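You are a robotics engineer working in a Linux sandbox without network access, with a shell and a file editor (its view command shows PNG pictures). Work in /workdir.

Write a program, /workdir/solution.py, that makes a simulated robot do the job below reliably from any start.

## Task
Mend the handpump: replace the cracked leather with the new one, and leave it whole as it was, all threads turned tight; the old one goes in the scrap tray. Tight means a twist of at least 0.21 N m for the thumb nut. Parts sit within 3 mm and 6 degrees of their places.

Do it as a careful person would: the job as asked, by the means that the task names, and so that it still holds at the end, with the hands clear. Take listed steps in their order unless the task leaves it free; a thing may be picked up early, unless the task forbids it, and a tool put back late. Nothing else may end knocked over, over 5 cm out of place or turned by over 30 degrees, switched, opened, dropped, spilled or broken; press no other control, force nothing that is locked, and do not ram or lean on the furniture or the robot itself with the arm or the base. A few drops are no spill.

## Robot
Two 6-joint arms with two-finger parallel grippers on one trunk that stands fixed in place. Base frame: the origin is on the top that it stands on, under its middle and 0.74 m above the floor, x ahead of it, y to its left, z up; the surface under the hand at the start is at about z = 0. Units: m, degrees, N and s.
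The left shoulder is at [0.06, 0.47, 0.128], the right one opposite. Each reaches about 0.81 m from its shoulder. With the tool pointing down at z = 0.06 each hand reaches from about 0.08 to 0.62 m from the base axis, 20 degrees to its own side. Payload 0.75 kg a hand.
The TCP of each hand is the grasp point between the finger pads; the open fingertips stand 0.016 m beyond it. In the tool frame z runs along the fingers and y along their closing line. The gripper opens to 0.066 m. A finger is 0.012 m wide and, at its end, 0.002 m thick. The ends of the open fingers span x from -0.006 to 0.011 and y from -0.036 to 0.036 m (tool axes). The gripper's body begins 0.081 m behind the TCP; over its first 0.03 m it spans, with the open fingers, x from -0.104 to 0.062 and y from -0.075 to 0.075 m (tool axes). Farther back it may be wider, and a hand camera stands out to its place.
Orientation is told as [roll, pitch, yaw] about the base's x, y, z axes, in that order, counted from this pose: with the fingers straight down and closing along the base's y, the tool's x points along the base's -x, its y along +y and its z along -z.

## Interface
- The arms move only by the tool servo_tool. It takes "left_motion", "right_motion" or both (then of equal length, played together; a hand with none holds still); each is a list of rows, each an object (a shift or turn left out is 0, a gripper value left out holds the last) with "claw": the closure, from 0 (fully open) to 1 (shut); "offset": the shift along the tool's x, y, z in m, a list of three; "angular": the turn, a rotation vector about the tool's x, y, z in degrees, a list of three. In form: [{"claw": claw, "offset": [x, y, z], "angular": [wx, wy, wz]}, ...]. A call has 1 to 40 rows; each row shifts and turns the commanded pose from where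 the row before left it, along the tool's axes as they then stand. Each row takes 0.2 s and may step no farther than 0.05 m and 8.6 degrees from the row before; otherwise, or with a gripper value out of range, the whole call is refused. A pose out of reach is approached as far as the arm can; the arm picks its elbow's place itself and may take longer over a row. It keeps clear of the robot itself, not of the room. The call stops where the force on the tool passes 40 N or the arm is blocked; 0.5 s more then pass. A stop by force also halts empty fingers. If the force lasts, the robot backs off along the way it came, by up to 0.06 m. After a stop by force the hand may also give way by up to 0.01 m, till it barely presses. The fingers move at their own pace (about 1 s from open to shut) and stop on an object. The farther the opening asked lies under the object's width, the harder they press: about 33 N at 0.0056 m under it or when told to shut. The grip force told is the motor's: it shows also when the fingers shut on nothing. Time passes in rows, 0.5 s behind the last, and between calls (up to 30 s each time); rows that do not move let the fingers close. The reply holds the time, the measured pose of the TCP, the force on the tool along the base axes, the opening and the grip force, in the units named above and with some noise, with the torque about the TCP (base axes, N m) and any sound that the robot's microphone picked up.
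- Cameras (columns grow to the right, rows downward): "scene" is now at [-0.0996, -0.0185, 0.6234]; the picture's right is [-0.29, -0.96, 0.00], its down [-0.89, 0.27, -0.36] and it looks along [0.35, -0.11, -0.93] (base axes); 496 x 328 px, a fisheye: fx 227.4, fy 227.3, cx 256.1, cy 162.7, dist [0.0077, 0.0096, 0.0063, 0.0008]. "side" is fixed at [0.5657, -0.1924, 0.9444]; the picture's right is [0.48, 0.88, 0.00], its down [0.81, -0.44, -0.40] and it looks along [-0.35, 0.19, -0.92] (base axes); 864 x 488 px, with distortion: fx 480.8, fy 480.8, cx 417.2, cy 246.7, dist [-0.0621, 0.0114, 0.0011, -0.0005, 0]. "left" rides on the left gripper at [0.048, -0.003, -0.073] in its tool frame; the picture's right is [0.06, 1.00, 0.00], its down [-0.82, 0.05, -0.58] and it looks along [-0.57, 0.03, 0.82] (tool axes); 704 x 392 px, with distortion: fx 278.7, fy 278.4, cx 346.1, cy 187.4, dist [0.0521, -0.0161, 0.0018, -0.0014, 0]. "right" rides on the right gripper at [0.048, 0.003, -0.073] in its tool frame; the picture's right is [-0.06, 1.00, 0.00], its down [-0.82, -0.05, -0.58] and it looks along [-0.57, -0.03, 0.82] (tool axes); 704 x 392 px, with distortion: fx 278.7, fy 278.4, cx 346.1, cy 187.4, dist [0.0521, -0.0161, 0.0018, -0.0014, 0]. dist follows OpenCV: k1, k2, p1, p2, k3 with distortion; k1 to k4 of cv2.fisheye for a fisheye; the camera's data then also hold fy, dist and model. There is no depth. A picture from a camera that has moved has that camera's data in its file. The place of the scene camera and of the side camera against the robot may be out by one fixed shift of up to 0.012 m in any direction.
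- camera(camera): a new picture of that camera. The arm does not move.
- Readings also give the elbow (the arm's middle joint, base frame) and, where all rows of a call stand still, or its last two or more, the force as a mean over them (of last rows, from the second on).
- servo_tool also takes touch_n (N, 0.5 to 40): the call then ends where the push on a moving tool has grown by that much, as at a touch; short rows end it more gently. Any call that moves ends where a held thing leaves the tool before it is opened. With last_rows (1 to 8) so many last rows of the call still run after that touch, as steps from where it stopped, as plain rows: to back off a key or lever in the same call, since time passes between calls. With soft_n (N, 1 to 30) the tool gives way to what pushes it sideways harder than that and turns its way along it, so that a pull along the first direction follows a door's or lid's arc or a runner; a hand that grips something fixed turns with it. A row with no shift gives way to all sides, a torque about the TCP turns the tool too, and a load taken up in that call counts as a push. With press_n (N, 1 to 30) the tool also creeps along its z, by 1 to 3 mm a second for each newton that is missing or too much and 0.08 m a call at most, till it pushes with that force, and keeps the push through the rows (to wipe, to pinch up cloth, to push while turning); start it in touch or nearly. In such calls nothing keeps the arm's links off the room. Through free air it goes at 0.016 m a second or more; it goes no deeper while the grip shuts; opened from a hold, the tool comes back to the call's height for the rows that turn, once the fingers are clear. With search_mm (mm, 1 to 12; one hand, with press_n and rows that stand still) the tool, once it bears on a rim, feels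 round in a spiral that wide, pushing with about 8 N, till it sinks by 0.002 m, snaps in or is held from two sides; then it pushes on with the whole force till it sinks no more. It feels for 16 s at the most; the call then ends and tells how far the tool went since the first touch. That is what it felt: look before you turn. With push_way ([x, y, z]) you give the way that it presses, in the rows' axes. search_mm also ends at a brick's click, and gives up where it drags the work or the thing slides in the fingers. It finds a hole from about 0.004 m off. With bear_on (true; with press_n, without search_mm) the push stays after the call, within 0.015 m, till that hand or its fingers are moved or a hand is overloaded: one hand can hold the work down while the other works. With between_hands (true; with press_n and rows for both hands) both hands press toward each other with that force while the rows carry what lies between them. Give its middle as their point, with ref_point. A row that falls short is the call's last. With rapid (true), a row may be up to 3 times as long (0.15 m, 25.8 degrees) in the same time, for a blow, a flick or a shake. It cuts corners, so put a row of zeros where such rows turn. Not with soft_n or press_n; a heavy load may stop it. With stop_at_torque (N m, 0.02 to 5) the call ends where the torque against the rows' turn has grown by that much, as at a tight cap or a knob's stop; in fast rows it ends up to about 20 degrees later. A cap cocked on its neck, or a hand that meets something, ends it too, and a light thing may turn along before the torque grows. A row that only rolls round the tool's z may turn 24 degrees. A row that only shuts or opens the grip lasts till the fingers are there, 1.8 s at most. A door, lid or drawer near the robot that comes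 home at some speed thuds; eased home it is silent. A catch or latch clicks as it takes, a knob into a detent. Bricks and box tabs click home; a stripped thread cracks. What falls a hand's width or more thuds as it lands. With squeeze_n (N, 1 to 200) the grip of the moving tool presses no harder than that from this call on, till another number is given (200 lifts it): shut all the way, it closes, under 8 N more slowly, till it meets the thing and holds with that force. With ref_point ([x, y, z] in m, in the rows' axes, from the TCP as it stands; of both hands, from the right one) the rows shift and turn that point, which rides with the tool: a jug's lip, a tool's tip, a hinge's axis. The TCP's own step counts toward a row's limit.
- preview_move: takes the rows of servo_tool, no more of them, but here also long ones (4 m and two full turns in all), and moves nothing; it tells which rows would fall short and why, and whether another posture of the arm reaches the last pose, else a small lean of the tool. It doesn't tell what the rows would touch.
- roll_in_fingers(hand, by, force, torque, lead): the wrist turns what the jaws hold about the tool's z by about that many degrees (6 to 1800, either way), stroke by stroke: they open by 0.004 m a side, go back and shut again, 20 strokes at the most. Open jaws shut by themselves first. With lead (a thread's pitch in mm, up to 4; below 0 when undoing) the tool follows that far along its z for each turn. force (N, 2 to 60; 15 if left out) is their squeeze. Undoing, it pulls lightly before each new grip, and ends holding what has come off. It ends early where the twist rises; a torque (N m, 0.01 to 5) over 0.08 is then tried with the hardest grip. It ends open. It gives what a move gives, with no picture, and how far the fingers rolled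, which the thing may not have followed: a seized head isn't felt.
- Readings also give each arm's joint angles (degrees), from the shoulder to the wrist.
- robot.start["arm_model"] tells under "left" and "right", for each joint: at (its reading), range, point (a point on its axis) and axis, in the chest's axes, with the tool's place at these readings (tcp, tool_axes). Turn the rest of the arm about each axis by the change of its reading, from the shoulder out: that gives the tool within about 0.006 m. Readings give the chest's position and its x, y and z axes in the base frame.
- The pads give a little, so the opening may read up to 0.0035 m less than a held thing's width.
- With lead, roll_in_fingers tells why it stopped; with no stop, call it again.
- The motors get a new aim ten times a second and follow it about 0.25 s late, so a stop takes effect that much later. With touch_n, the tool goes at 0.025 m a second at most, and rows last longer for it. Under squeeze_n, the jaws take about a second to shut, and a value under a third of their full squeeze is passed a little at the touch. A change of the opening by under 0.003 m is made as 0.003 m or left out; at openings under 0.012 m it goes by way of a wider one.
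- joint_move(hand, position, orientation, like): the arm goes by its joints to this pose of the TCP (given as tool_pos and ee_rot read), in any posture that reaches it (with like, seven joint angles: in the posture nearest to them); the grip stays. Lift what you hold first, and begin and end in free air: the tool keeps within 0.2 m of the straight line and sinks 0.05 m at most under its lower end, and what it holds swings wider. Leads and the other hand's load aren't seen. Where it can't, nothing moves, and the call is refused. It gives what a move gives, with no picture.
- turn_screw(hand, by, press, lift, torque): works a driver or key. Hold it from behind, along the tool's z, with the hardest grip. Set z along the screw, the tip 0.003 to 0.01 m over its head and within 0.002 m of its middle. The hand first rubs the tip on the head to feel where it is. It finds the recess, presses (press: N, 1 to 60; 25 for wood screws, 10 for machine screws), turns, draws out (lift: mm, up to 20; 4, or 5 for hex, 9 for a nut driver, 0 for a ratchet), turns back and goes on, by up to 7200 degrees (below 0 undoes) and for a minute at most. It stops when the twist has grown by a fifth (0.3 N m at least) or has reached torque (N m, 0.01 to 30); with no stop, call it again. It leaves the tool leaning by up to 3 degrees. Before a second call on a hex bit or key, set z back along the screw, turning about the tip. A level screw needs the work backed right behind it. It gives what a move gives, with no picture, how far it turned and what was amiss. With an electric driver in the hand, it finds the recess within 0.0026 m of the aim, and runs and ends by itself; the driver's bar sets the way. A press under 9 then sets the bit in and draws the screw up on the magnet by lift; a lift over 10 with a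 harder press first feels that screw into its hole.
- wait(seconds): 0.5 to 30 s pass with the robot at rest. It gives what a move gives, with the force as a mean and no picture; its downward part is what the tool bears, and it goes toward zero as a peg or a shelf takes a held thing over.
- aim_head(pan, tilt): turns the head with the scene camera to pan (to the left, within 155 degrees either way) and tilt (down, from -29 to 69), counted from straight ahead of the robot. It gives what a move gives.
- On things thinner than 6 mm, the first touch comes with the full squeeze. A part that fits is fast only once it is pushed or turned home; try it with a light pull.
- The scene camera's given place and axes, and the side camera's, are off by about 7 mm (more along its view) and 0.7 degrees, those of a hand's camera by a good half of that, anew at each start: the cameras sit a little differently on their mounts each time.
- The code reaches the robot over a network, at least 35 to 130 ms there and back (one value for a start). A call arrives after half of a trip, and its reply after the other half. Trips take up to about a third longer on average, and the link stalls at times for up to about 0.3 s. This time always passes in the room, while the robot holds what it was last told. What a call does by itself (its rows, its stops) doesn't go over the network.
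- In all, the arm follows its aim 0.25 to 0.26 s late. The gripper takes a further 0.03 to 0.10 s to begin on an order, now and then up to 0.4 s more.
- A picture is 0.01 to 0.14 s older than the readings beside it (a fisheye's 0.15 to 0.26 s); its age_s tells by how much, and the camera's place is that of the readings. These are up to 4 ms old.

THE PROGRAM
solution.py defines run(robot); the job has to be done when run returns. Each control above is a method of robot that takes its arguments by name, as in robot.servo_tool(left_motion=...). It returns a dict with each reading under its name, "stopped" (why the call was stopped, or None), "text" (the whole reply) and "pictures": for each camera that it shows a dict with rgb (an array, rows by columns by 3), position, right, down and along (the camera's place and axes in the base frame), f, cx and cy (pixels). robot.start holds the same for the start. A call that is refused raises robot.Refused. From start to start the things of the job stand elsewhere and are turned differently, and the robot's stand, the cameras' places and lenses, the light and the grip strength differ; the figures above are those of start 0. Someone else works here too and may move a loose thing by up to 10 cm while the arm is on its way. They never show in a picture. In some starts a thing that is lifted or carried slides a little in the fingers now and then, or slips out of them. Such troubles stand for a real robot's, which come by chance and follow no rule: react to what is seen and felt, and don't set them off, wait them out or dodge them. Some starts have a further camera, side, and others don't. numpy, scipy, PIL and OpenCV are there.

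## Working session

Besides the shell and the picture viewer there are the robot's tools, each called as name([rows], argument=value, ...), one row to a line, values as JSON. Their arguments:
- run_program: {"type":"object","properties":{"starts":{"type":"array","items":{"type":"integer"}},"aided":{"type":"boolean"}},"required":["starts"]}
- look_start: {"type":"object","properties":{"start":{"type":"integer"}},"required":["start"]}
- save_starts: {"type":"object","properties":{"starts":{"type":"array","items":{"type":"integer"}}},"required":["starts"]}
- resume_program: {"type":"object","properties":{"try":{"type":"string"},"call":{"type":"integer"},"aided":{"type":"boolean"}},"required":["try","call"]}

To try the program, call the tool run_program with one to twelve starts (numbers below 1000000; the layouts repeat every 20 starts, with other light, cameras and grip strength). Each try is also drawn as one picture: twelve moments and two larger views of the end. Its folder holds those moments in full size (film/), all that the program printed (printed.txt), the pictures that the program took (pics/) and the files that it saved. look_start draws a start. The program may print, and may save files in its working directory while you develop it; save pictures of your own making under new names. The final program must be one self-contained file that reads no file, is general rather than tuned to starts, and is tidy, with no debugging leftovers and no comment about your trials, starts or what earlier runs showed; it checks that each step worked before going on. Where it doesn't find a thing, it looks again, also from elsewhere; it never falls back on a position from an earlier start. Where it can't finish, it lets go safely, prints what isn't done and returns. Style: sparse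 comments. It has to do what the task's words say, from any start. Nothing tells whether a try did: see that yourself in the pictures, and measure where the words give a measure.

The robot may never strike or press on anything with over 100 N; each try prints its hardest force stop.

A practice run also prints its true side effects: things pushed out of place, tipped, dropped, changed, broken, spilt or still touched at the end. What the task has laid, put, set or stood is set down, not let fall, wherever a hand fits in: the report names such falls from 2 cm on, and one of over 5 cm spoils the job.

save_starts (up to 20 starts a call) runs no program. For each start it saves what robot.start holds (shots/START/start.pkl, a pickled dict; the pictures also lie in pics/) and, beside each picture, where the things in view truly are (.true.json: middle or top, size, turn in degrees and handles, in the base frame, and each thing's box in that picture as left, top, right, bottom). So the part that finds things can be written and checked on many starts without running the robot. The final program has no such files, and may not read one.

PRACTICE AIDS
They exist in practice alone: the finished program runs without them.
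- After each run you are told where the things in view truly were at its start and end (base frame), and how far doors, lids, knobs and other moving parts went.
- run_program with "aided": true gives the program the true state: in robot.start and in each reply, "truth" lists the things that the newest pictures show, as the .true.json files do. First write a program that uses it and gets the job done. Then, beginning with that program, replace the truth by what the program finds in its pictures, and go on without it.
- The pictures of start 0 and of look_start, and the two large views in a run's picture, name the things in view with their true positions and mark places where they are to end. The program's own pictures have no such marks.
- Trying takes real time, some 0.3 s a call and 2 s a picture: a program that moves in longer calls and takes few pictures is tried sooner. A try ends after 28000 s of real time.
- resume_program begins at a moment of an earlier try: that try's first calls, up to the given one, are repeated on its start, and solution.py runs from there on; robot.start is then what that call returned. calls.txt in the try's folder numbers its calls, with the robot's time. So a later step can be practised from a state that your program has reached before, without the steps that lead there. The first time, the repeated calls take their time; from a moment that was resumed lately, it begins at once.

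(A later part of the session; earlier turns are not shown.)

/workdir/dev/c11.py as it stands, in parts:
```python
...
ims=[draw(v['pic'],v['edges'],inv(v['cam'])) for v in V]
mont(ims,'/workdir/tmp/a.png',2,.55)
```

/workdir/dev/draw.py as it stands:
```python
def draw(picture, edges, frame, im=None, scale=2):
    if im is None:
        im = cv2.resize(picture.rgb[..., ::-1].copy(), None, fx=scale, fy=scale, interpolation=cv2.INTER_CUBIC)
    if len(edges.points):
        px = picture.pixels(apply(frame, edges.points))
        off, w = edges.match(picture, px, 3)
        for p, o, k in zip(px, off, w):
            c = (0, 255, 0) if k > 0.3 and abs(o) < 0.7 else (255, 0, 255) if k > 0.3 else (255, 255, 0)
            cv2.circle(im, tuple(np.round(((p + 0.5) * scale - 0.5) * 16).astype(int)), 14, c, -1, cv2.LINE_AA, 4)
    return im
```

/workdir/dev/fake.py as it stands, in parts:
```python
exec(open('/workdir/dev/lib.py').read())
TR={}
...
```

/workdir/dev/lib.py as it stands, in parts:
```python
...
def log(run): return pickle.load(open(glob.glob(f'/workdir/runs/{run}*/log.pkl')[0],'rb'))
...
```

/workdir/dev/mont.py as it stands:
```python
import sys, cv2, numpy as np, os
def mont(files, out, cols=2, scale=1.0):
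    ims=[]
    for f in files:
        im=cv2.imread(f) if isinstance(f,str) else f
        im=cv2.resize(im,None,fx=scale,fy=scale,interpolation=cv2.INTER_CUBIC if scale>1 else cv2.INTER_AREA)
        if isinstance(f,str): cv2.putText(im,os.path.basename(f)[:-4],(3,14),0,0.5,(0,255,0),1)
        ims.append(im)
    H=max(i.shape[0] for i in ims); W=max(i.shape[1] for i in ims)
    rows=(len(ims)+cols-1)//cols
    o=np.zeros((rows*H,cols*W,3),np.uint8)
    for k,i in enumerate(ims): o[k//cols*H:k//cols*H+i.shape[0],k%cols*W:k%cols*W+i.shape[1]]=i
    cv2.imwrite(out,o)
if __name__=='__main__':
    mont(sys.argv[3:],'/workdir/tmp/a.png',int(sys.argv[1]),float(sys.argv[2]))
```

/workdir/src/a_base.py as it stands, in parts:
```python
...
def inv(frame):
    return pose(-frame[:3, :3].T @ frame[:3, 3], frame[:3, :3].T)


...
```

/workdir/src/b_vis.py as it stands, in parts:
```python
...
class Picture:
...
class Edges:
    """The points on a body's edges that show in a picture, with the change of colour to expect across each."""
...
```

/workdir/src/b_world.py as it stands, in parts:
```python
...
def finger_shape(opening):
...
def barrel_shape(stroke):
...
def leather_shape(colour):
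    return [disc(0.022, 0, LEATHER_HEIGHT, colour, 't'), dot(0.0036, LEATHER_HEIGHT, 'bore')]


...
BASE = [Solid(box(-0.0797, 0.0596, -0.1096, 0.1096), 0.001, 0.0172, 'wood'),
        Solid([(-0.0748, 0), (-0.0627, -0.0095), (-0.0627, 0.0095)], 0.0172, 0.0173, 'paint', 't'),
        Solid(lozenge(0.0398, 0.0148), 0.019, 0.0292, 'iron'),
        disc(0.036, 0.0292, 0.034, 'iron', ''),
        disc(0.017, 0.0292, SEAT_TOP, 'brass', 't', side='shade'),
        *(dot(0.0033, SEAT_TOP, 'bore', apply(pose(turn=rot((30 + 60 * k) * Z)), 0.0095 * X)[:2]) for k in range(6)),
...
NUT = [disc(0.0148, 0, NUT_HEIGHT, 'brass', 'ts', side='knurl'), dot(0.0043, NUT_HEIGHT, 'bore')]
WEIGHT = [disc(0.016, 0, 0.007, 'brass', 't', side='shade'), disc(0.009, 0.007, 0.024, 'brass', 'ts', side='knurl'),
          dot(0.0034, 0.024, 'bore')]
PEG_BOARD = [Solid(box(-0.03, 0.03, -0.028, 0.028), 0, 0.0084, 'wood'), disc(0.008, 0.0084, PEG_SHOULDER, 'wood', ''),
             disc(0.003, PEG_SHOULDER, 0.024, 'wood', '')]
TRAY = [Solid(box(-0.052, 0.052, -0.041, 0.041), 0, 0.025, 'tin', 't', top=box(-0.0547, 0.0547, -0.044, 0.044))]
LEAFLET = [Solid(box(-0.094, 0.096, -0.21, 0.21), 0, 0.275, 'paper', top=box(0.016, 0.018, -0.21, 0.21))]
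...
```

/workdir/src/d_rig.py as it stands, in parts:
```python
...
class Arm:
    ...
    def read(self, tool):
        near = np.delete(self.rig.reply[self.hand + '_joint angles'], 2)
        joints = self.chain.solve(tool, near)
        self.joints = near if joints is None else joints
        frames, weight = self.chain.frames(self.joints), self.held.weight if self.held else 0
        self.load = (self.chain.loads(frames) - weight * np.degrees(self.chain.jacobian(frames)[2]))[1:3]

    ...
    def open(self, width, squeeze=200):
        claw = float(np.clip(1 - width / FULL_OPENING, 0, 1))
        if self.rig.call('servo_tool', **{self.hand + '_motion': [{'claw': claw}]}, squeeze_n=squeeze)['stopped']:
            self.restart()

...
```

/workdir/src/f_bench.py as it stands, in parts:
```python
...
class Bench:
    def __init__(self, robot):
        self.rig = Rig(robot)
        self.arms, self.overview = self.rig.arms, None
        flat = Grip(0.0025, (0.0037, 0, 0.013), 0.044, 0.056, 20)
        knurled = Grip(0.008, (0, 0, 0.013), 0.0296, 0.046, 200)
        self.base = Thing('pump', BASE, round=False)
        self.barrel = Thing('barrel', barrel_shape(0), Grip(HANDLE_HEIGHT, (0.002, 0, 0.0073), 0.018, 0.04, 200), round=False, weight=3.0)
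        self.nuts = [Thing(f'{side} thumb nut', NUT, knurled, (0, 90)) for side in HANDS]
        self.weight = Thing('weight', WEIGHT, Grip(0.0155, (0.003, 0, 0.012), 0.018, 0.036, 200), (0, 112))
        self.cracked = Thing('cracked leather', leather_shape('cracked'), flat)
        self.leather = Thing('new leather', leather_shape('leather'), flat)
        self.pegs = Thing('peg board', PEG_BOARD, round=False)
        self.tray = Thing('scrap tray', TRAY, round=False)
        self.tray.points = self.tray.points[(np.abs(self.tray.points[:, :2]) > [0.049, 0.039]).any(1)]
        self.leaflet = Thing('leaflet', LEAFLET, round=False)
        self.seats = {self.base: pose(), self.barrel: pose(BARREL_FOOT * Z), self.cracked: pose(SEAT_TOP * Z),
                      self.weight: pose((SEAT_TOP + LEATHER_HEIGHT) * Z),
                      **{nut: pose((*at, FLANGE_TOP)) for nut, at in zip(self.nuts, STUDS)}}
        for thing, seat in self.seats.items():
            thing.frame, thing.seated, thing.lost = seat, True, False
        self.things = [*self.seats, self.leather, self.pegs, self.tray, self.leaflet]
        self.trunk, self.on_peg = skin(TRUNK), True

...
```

```bash
cd /workdir && ls runs/010*/pics | sed -n '1,3p;20,24p' && cat >> dev/lib.py <<'E'
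def shot(run,k):
    """picture of call k (1-based) with dev data"""
    d=glob.glob(f'/workdir/runs/{run}*/')[0]
    if d not in _L: _L[d]=pickle.load(open(d+'log.pkl','rb'))
    L=_L[d]; r=L[k-1][2]; cam,p=list(r['pictures'].items())[0]
    n=sum(1 for x in L[:k] if x[0]=='camera')
    f=sorted(x for x in glob.glob(d+'pics/*.png') if not os.path.basename(x).startswith('000'))
    f.sort(key=lambda x:int(os.path.basename(x).split('_')[0]))
    return Picture({**p,'rgb':cv2.imread(f[n-1])[...,::-1]}),r.get('dev')
_L={}
E
cat > dev/p.py <<'E'
exec(open('/workdir/dev/lib.py').read())
# p.py RUN COLS SCALE k[:crop]...   (env D=1 draws the model)
run,cols,scale=sys.argv[1],int(sys.argv[2]),float(sys.argv[3]); ims=[]
SH={'pump':BASE,'barrel':barrel_shape(0),'left thumb nut':NUT,'right thumb nut':NUT,'weight':WEIGHT,'cracked leather':leather_shape('cracked'),'new leather':leather_shape('leather'),'peg board':PEG_BOARD,'scrap tray':TRAY,'leaflet':LEAFLET}
for a in sys.argv[4:]:
    r=run
    if '/' in a: r,a=a.split('/')
    k,*crop=a.split(':'); pic,dev=shot(r,int(k))
    im=cv2.resize(pic.rgb[...,::-1].copy(),None,fx=2,fy=2,interpolation=cv2.INTER_CUBIC)
    if os.environ.get('D') and dev:
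        B=[(SH[n],inv(dev['cam'])@p) for n,p,lost,_,_ in dev['things'] if not lost]+[(finger_shape(dev['opening']),inv(dev['mount']))]
        for i,(S,f) in enumerate(B[:-1]): im=draw(pic,Edges(pic,S,f,B[:i]+B[i+1:]),f,im)
    if crop: x0,y0,x1,y1=[2*int(c) for c in crop]; im=im[y0:y1,x0:x1].copy()
    im=cv2.resize(im,None,fx=scale/2,fy=scale/2,interpolation=cv2.INTER_AREA); cv2.putText(im,k,(3,14),0,0.5,(0,255,0),1); ims.append(im)
mont(ims,'/workdir/tmp/a.png',cols,1.0)
E
D=1 python3 dev/p.py 010 3 1.1 380:130:0:600:300 422:130:0:600:300 459:130:0:600:300 480:130:0:600:300 453:130:0:600:300 440:130:0:600:300 2>&1 | tail -3; python3 - <<'E'
import pickle,glob
L=pickle.load(open(glob.glob('/workdir/runs/010*/log.pkl')[0],'rb'))
print([k+1 for k,x in enumerate(L) if x[0]=='camera' and 370<k<485])
E
```

```text
000_left.json
000_left.png
000_right.json
017_right.png
019_right.json
019_right.png
024_left.json
024_left.png
                                  ~~~~^^^^^^^^^^
  File "<string>", line 53, in shot
IndexError: list index out of range
[375, 380, 381, 385, 387, 388, 390, 391, 395, 397, 398, 400, 401, 405, 407, 408, 410, 411, 413, 414, 416, 417, 419, 420, 422, 423, 431, 434, 437, 453, 459, 461, 462, 465, 466, 470, 472, 473, 475, 476, 480, 481, 483, 484]
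```

```bash
cd /workdir && ls runs/010*/pics/*.png | wc -l; ls runs/010*/pics/*.png | xargs -n1 basename | tr '\n' ' ' | cut -c1-1500
```

```text
127
000_left.png 000_right.png 000_scene.png 000_side.png 003_left.png 006_left.png 008_right.png 010_right.png 014_scene.png 017_right.png 019_right.png 024_left.png 026_left.png 031_right.png 032_right.png 033_right.png 039_left.png 045_left.png 057_left.png 069_left.png 080_left.png 089_left.png 098_left.png 106_left.png 114_left.png 122_left.png 136_left.png 139_left.png 142_left.png 156_left.png 160_left.png 163_left.png 177_left.png 184_left.png 191_left.png 203_left.png 218_left.png 225_left.png 233_left.png 240_left.png 246_left.png 253_left.png 260_left.png 270_left.png 274_left.png 276_left.png 291_left.png 295_left.png 297_left.png 311_left.png 316_left.png 318_left.png 321_left.png 337_left.png 341_left.png 346_left.png 352_left.png 356_left.png 360_left.png 362_left.png 376_left.png 384_left.png 386_left.png 388_left.png 401_left.png 406_left.png 408_left.png 421_left.png 427_right.png 428_right.png 432_scene.png 434_right.png 435_right.png 437_right.png 438_right.png 442_scene.png 444_right.png 445_right.png 447_right.png 448_right.png 452_scene.png 454_right.png 455_right.png 457_right.png 458_right.png 460_right.png 461_right.png 463_right.png 464_right.png 466_right.png 467_right.png 469_right.png 470_right.png 479_right.png 482_right.png 485_right.png 502_right.png 508_right.png 510_right.png 511_right.png 514_right.png 515_right.png 519_scene.png 521_right.png 522_right.png 524_right.png 525_right.png 529_right.png 530_right.png 532_right.png 533_right.png 538_
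```

```bash
cd /workdir && D=1 python3 dev/p.py 010 3 1.1 380:130:0:600:300 422:130:0:600:300 459:130:0:600:300 480:130:0:600:300 453:130:0:600:300 437:130:0:600:300 2>&1 | tail -3; python3 - <<'E'
exec(open('/workdir/dev/lib.py').read())
L=log('010'); pic,dev=shot('010',459)
print(list(L[458][2]['pictures'].keys()), sum(x[0]=='camera' for x in L), len(glob.glob('/workdir/runs/010*/pics/*.png')))
E
```

```text
['right'] 123 127
```

View /workdir/tmp/a.png

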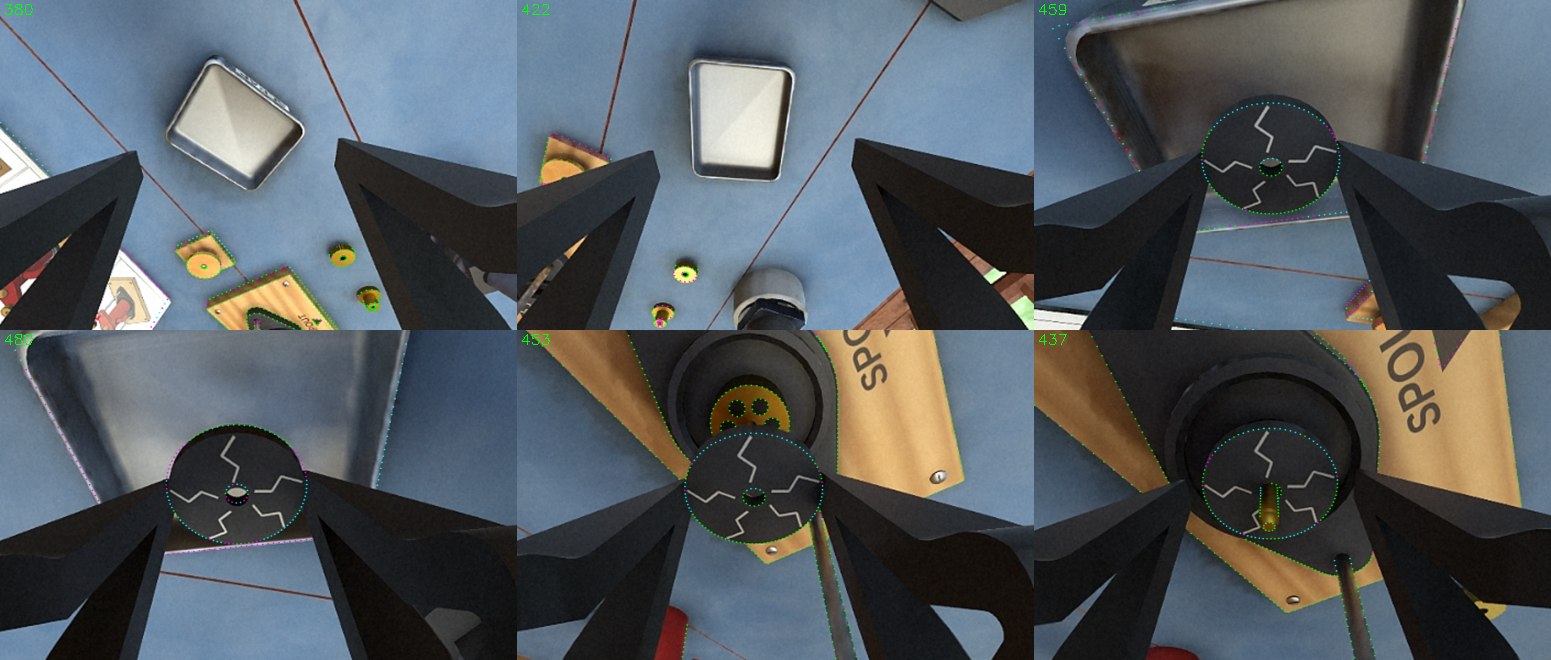

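```bash
cd /workdir && ls && ls src dev runs && wc -l src/*.py dev/*.py && cat src/a_base.py src/b_vis.py
```

```text
__pycache__
dev
pics
runs
shots
solution.py
src
start0
tmp
dev:
a_old.py
ba0.py
c1.py
c10.py
c11.py
c2.py
c3.py
c4.py
c5.py
c6.py
c7.py
c8.py
c9.py
calib.py
common.py
dbg.py
draw.py
e1.py
e2.py
e3.py
e4.py
e5.py
e6.py
e7.py
e8.py
fake.py
kin.py
lib.py
mk.sh
mont.py
p.py
pics.py
t1.py
t2.py
t3.py
tr.sh
vis0.py
x0.py

runs:
002_start1
003_start1
004_start1
005_start1
006_start1
007_start1
008_start1
009_start100
009_start101
009_start102
009_start103
009_start104
009_start105
009_start106
009_start107
009_start108
009_start109
010_start1

src:
a_base.py
b_vis.py
b_world.py
b_xfind.py
c_kin.py
d_rig.py
e_space.py
f_bench.py
g_job.py
    90 src/a_base.py
   271 src/b_vis.py
   117 src/b_world.py
    94 src/b_xfind.py
    62 src/c_kin.py
   252 src/d_rig.py
   133 src/e_space.py
   216 src/f_bench.py
   231 src/g_job.py
    82 dev/a_old.py
    30 dev/ba0.py
    15 dev/c1.py
    18 dev/c10.py
    19 dev/c11.py
    11 dev/c2.py
    30 dev/c3.py
    55 dev/c4.py
    15 dev/c5.py
    55 dev/c6.py
    13 dev/c7.py
    22 dev/c8.py
    37 dev/c9.py
    72 dev/calib.py
    22 dev/common.py
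    79 dev/dbg.py
    12 dev/draw.py
    37 dev/e1.py
    32 dev/e2.py
    40 dev/e3.py
    25 dev/e4.py
    49 dev/e5.py
    39 dev/e6.py
    20 dev/e7.py
    27 dev/e8.py
    22 dev/fake.py
    20 dev/kin.py
    58 dev/lib.py
    15 dev/mont.py
    15 dev/p.py
    14 dev/pics.py
    26 dev/t1.py
     5 dev/t2.py
    21 dev/t3.py
   290 dev/vis0.py
    49 dev/x0.py
  2857 total
"""Mends the handpump: strips it, changes the leather and builds it up again.

The arms are soft and their readings are off, so every grip and every fit is steered by the hand's
camera: a solid model of the pump and its parts is fitted to the edges in the picture.
"""
import collections
import copy
import itertools

import cv2
import numpy as np
from scipy.sparse.csgraph import dijkstra
from scipy.spatial import cKDTree
from scipy.spatial.transform import Rotation

X, Y, Z = np.eye(3)
DOWN = np.diag([-1.0, 1.0, -1.0])
HANDS = ('left', 'right')


class Trouble(Exception):
    """A step that could not be done."""


# ---------------------------------------------------------------- poses (4 x 4, metres, degrees)

def rot(vector):
    return Rotation.from_rotvec(np.radians(vector)).as_matrix()


def rotvec(matrix):
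    return np.degrees(Rotation.from_matrix(matrix[:3, :3]).as_rotvec())


def pose(place=(0, 0, 0), turn=np.eye(3)):
    out = np.eye(4)
    out[:3, :3], out[:3, 3] = turn[:3, :3], place
    return out


def inv(frame):
    return pose(-frame[:3, :3].T @ frame[:3, 3], frame[:3, :3].T)


def apply(frame, points):
    return np.asarray(points, float) @ frame[:3, :3].T + frame[:3, 3]


def shifted(frame, shift):
    return pose(frame[:3, 3] + shift, frame)


def nudged(frame, step):
    """The frame shifted by step[:3] and turned about its own origin by step[3:], in the outer axes."""
    return pose(frame[:3, 3] + step[:3], rot(step[3:]) @ frame[:3, :3])


def gap(goal, frame):
    return np.r_[goal[:3, 3] - frame[:3, 3], rotvec(goal[:3, :3] @ frame[:3, :3].T)]


def norm(vector):
    return float(np.linalg.norm(vector))


def unit(vectors):
    return vectors / np.maximum(np.linalg.norm(vectors, axis=-1, keepdims=True), 1e-12)


def tilt(frame):
    return float(np.degrees(np.arccos(min(1.0, abs(frame[2, 2])))))


def upright(frame):
    """The frame with its z set straight up by the least turn."""
    return pose(frame[:3, 3], Rotation.align_vectors([Z], [frame[:3, 2]])[0].as_matrix() @ frame[:3, :3])


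def heading(vector):
    return float(np.degrees(np.arctan2(vector[1], vector[0])))


def wrap(angle):
    return (angle + 180) % 360 - 180


def spread(shift, turn):
    """Covariance of a pose from deviations in mm and degrees, each one number or three."""
    return np.diag(np.r_[np.ones(3) * shift / 1000, np.ones(3) * turn] ** 2)


# ---------------------------------------------------------------- solids

COLOURS = {'table': (100, 130, 165), 'wood': (210, 160, 100), 'red': (160, 45, 38), 'iron': (58, 56, 56),
           'brass': (175, 130, 40), 'knurl': (100, 63, 18), 'shade': (45, 36, 15), 'bore': (50, 35, 20),
           'steel': (105, 100, 98), 'thread': (150, 145, 140), 'hole': (70, 50, 55), 'paint': (65, 55, 42),
           'leather': (215, 140, 70), 'cracked': (66, 62, 58), 'tin': (120, 120, 122), 'paper': (230, 225, 210),
           'finger': (35, 35, 36)}


class Solid:
    """A convex outline drawn out along z, to `top` if it tapers. `edges` names those to fit: top, bottom, sides."""

    def __init__(self, outline, z0, z1, colour, edges='tbs', frame=np.eye(4), side=None, top=None):
        count = len(outline)
        self.edges = edges
        self.low = apply(frame, np.c_[outline, np.full(count, z0)])
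        self.high = apply(frame, np.c_[outline if top is None else top, np.full(count, z1)])
        self.colours = np.array([COLOURS[side or colour], COLOURS[colour]], float)
        self.along = np.roll(self.low, -1, 0) - self.low
        self.normals = np.vstack([unit(np.cross(self.along, self.high - self.low)), -frame[:3, 2], frame[:3, 2]])
        self.offsets = (self.normals * np.vstack([self.low, self.low[0], self.high[0]])).sum(1)

    def hit(self, eye, rays):
        """Distance along each ray to the solid (inf for a miss), and whether it meets an end face."""
        speed = rays @ self.normals.T
        reach = (self.offsets - self.normals @ eye) / np.where(np.abs(speed) < 1e-9, 1e-9, speed)
        enter = np.where(speed < 0, reach, -np.inf)
        near, far = enter.max(1), np.where(speed >= 0, reach, np.inf).min(1)
        return np.where((near <= far) & (near > 0), near, np.inf), enter.argmax(1) >= len(self.low)

    def at(self, index, height):
        corner = np.floor(index).astype(int)
        part, height = (index - corner)[:, None], height[:, None]
        first, second = (self.low[k] * (1 - height) + self.high[k] * height for k in (corner, (corner + 1) % len(self.low)))
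        return first * (1 - part) + second * part

    def samples(self, eye, pitch):
        """Places (outline index, height) and directions of points on the edges that may show from eye."""
        facing = self.normals @ eye > self.offsets
        front = facing[:-2]
        pitch *= norm(eye - (self.low + self.high).mean(0) / 2)
        found = [np.zeros((0, 5))]
        for height, name, ring in ((1, 't', self.high), (0, 'b', self.low)):
            if name in self.edges:
                run = np.r_[0, np.cumsum(np.linalg.norm(np.roll(ring, -1, 0) - ring, axis=1))]
                count = int(np.clip(run[-1] / pitch, 10, 160))
                index = np.interp((np.arange(count) + 0.5) / count * run[-1], run, np.arange(len(run)))
                index = index[front[index.astype(int)] | facing[height - 2]]
                found.append(np.c_[index, index * 0 + height, unit(self.along[index.astype(int)])])
        if 's' in self.edges:
            for corner in np.flatnonzero(front != np.roll(front, 1)):
                way = self.high[corner] - self.low[corner]
                count = min(int(norm(way) / pitch), 40)
                heights = (np.arange(count) + 0.5) / max(count, 1)
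                found.append(np.c_[np.full(count, corner), heights, np.tile(unit(way), (count, 1))])
        found = np.vstack(found)
        return found[:, 0], found[:, 1], found[:, 2:]


def circle(radius, x=0.0, y=0.0, count=36):
    angle = np.arange(count) * 2 * np.pi / count
    radius /= np.sqrt(np.cos(np.pi / count))
    return np.c_[x + radius * np.cos(angle), y + radius * np.sin(angle)]


def box(x0, x1, y0, y1):
    return [(x0, y0), (x1, y0), (x1, y1), (x0, y1)]


# ---------------------------------------------------------------- pictures

class Picture:
    def __init__(self, shot):
        axes = np.array([shot['right'], shot['down'], shot['along']], float).T
        self.told = pose(shot['position'], Rotation.from_matrix(axes).as_matrix())
        self.rgb = np.asarray(shot['rgb'])[..., :3]
        self.focal = np.array([shot['f'], shot.get('fy', shot['f'])])
        self.centre = np.array([shot['cx'], shot['cy']])
        self.dist = np.r_[np.asarray(shot.get('dist', []), float), np.zeros(5)][:5]
        self.fisheye = shot.get('model') == 'fisheye'
        self.size = np.array(self.rgb.shape[1::-1])
        smooth = cv2.GaussianBlur(self.rgb.astype(np.float32), (0, 0), 0.7)
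        self.smooth = smooth * np.float32(125 / np.percentile(smooth.mean(2), 75))

    def bend(self, flat):
        square = (flat ** 2).sum(-1, keepdims=True)
        if self.fisheye:
            angle = np.arctan(np.sqrt(square))
            return unit(flat) * angle * np.polyval([*self.dist[3::-1], 1], angle ** 2)
        k1, k2, p1, p2, k3 = self.dist
        skew = np.array([p2, p1])
        capped = np.minimum(square, 3.0)
        return flat * (1 + capped * (k1 + capped * (k2 + capped * k3)) + 2 * (flat @ skew)[..., None]) + capped * skew

    def pixels(self, points):
        """Pixels of points given in the camera's frame."""
        return self.bend(points[..., :2] / np.maximum(points[..., 2:], 1e-3)) * self.focal + self.centre

    def rays(self, pixels):
        bent = (np.asarray(pixels, float) - self.centre) / self.focal
        if self.fisheye:
            size = angle = np.linalg.norm(bent, axis=-1, keepdims=True)
            for _ in range(8):
                angle = size / np.polyval([*self.dist[3::-1], 1], angle ** 2)
            return np.concatenate([unit(bent) * np.sin(angle), np.cos(angle)], -1)
        flat = bent
        for _ in range(6):
            flat = flat + bent - self.bend(flat)
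        return unit(np.concatenate([flat, np.ones_like(flat[..., :1])], -1))

    def inside(self, pixels, margin=3):
        return ((pixels > margin) & (pixels < self.size - 1 - margin)).all(-1)

    def colour(self, pixels):
        pixels = np.asarray(pixels, np.float32)
        return cv2.remap(self.smooth, pixels[..., 0], pixels[..., 1], cv2.INTER_LINEAR, borderMode=cv2.BORDER_REPLICATE)


def cast(bodies, rays):
    """Depth, colour and number of the first solid that each ray meets. bodies: (solids, pose in the camera)."""
    depth, which = np.full(len(rays), np.inf), np.full(len(rays), -1)
    colour = np.tile(np.array(COLOURS['table'], float), (len(rays), 1))
    number = 0
    for solids, frame in bodies:
        eye, local = inv(frame)[:3, 3], rays @ frame[:3, :3]
        for solid in solids:
            reach, end = solid.hit(eye, local)
            nearer = reach < depth
            depth[nearer], which[nearer], colour[nearer] = reach[nearer], number, solid.colours[end[nearer].astype(int)]
            number += 1
    return depth, colour, which


class Edges:
    """The points on a body's edges that show in a picture, with the change of colour to expect across each."""

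    def __init__(self, picture, solids, frame, others, spacing=4.0):
        eye = inv(frame)[:3, 3]
        rows = [np.zeros((0, 9))]
        for number, solid in enumerate(solids):
            index, height, way = solid.samples(eye, spacing / picture.focal[0])
            rows.append(np.c_[solid.at(index, height), way, index * 0 + number, index, height])
        rows = np.vstack(rows)
        seen = apply(frame, rows[:, :3])
        keep = picture.inside(picture.pixels(seen)) & (seen[:, 2] > 0.02)
        rows, seen = rows[keep], seen[keep]
        pixels = picture.pixels(seen)
        along = unit(picture.pixels(apply(frame, rows[:, :3] + 1e-4 * rows[:, 3:6])) - pixels)
        normals = along[:, ::-1] * [1, -1]
        rays = picture.rays(np.vstack([pixels - 1.2 * normals, pixels + 1.2 * normals]))
        depth, colour, which = (np.array(np.split(a, 2)) for a in cast([(solids, frame)] + others, rays))
        own = which == rows[:, 6]
        clear = own | (depth > np.linalg.norm(seen, axis=1) - 0.004)
        keep = own.any(0) & clear.all(0)
        self.points, self.normals, self.rows = rows[keep, :3], normals[keep], rows[keep, 6:]
        self.change = (colour[1] - colour[0])[keep]
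        self.signed = np.linalg.norm(self.change, axis=1) > 45

    def profiles(self, picture, pixels, reach):
        """Edge strength along each normal, from -reach to reach in half pixels."""
        steps = np.arange(-2 * reach - 1, 2 * reach + 2) / 2
        spots = pixels[:, None] + steps[:, None] * self.normals[:, None]
        side = self.normals[:, None, ::-1] * [1, -1]
        colour = sum(picture.colour(spots + k * side) for k in (-1, 0, 1)) / 3
        slope = colour[:, 2:] - colour[:, :-2]
        signed = np.maximum((slope * unit(self.change)[:, None]).sum(-1), 0)
        strength = np.where(self.signed[:, None], signed, 0.6 * np.linalg.norm(slope, axis=-1))
        return strength * picture.inside(spots[:, 1:-1], 0)

    def match(self, picture, pixels, reach):
        """Offset to the best edge near each point, and its weight."""
        strength = self.profiles(picture, pixels, reach)
        steps = np.arange(-2 * reach, 2 * reach + 1) / 2
        peaks = (strength[:, 1:-1] >= strength[:, 2:]) & (strength[:, 1:-1] > strength[:, :-2])
        score = peaks * strength[:, 1:-1] * np.exp(-0.5 * (steps[1:-1] / (0.7 * reach)) ** 2)
        best, rows = score.argmax(1) + 1, np.arange(len(pixels))
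        before, top, after = (strength[rows, best + k] for k in (-1, 0, 1))
        offset = steps[best] + 0.25 * np.clip((after - before) / np.maximum(2 * top - before - after, 1e-6), -2, 2)
        return offset, (score.max(1) > 0) * np.clip((top - 4) / 12, 0, 1)


class Fit:
    """Fits an unknown pose so that a body's edges fall on the picture's.

    `frame` is the first guess and `cover` the covariance of its error (see nudged). place(frame) gives
    the body's pose in the camera, others(frame) the other bodies there. `support` is the share of the
    edges that were met, `count` their number.
    """

    def __init__(self, picture, solids, frame, cover, place, others):
        self.picture, self.solids, self.place, self.others = picture, solids, place, others
        self.start, self.root = frame, np.linalg.cholesky(cover)
        self.frame, self.cover, self.support, self.count, self.surprise = frame, cover, 0.0, 0, 0.0
        results = [result for result in map(self.refine, self.guesses()) if result]
        if results:
            _, step, known, self.support, self.count = max(results, key=lambda result: result[0])
            self.frame, self.surprise = self.at(step), norm(step)
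            self.cover = self.root @ np.linalg.inv(known) @ self.root.T

    def at(self, step):
        return nudged(self.start, self.root @ step)

    def linear(self, edges, step):
        def pixels(at):
            return self.picture.pixels(apply(self.place(self.at(at)), edges.points))
        now = pixels(step)
        return now, np.stack([(pixels(step + 0.01 * axis) - now) / 0.01 for axis in np.eye(6)], -1)

    def find_edges(self, step, spacing=4.0):
        return Edges(self.picture, self.solids, self.place(self.at(step)), self.others(self.at(step)), spacing)

    def guesses(self):
        """Likely steps, from a random search that narrows down on ever sharper edge profiles."""
        rng = np.random.default_rng(0)
        edges = self.find_edges(np.zeros(6), 6.0)
        if len(edges.points) < 8:
            return []
        pixels, slope = self.linear(edges, np.zeros(6))
        wide = float(np.median(np.linalg.norm(slope, axis=(1, 2))))
        if wide < 1.5:
            return [np.zeros(6)]
        dx, dy = (cv2.Sobel(self.picture.smooth, cv2.CV_32F, *k, scale=1 / 8) for k in ((1, 0), (0, 1)))
        ways = np.round(np.arctan2(edges.normals[:, 1], edges.normals[:, 0]) / (np.pi / 8)).astype(int) % 8
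        both = np.sqrt((dx ** 2 + dy ** 2).sum(-1))
        maps = []
        for way in np.arange(8) * np.pi / 8:
            across = np.linalg.norm(dx * np.float32(np.cos(way)) + dy * np.float32(np.sin(way)), axis=-1)
            maps.append((across / (both + 1e-3)) ** 8 * np.clip((both - 3) / 15, 0, 1))
        steps = rng.normal(size=(3000, 6)) * 1.2
        blur = max(wide / 5, 1.5)
        for _ in range(7):
            soft = np.array([cv2.GaussianBlur(m, (0, 0), blur) - cv2.GaussianBlur(m, (0, 0), 3 * blur) for m in maps]) * blur
            spots = np.round(pixels + np.einsum('nij,kj->kni', slope, steps, optimize=True)).astype(int)
            u, v = np.clip(spots[..., 0], 0, soft.shape[2] - 1), np.clip(spots[..., 1], 0, soft.shape[1] - 1)
            score = soft[ways, v, u].mean(1) - 0.004 * (steps ** 2).sum(1)
            order = np.argsort(-score)
            best = []
            for k in order[:400]:
                if all(np.abs(spots[k] - spots[j]).mean() > 1.2 * blur for j in best):
                    best.append(k)
                    if len(best) == 12:
                        break
            best = steps[best]
            if blur <= 1.5:
                break
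            flat = np.einsum('nij,ni->nj', slope, edges.normals)
            cover = np.linalg.inv(flat.T @ flat / len(flat) / (1.3 * blur) ** 2 + np.eye(6) * 2)
            steps = np.repeat(best, 150, 0) + rng.multivariate_normal(np.zeros(6), cover / 2, 150 * len(best))
            blur = max(blur * 0.6, 1.5)
        return [np.zeros(6)] + list(best[:3])

    def refine(self, step):
        for reach, fresh in ((6, True), (4, False), (3, True), (2, False), (2, False)):
            if fresh:
                edges = self.find_edges(step)
                if len(edges.points) < 8:
                    return None
            pixels, slope = self.linear(edges, step)
            offset, weight = edges.match(self.picture, pixels, reach)
            slope = np.einsum('nij,ni->nj', slope, edges.normals)
            change = np.zeros(6)
            for _ in range(6):
                robust = weight / (1 + ((offset - slope @ change) / (0.25 * reach)) ** 2) ** 2
                known = (slope.T * robust) @ slope / 1.5 ** 2 + np.eye(6)
                change = np.linalg.solve(known, (slope.T * robust) @ offset / 1.5 ** 2 - step)
            step = step + change
        good = weight * np.exp(-0.5 * ((offset - slope @ change) / 0.7) ** 2)
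        support = float(good[edges.signed].mean()) if edges.signed.any() else 0.0
        return good.sum() - 0.3 * len(good) - 0.5 * step @ step, step, known, support, int(good.sum())
```

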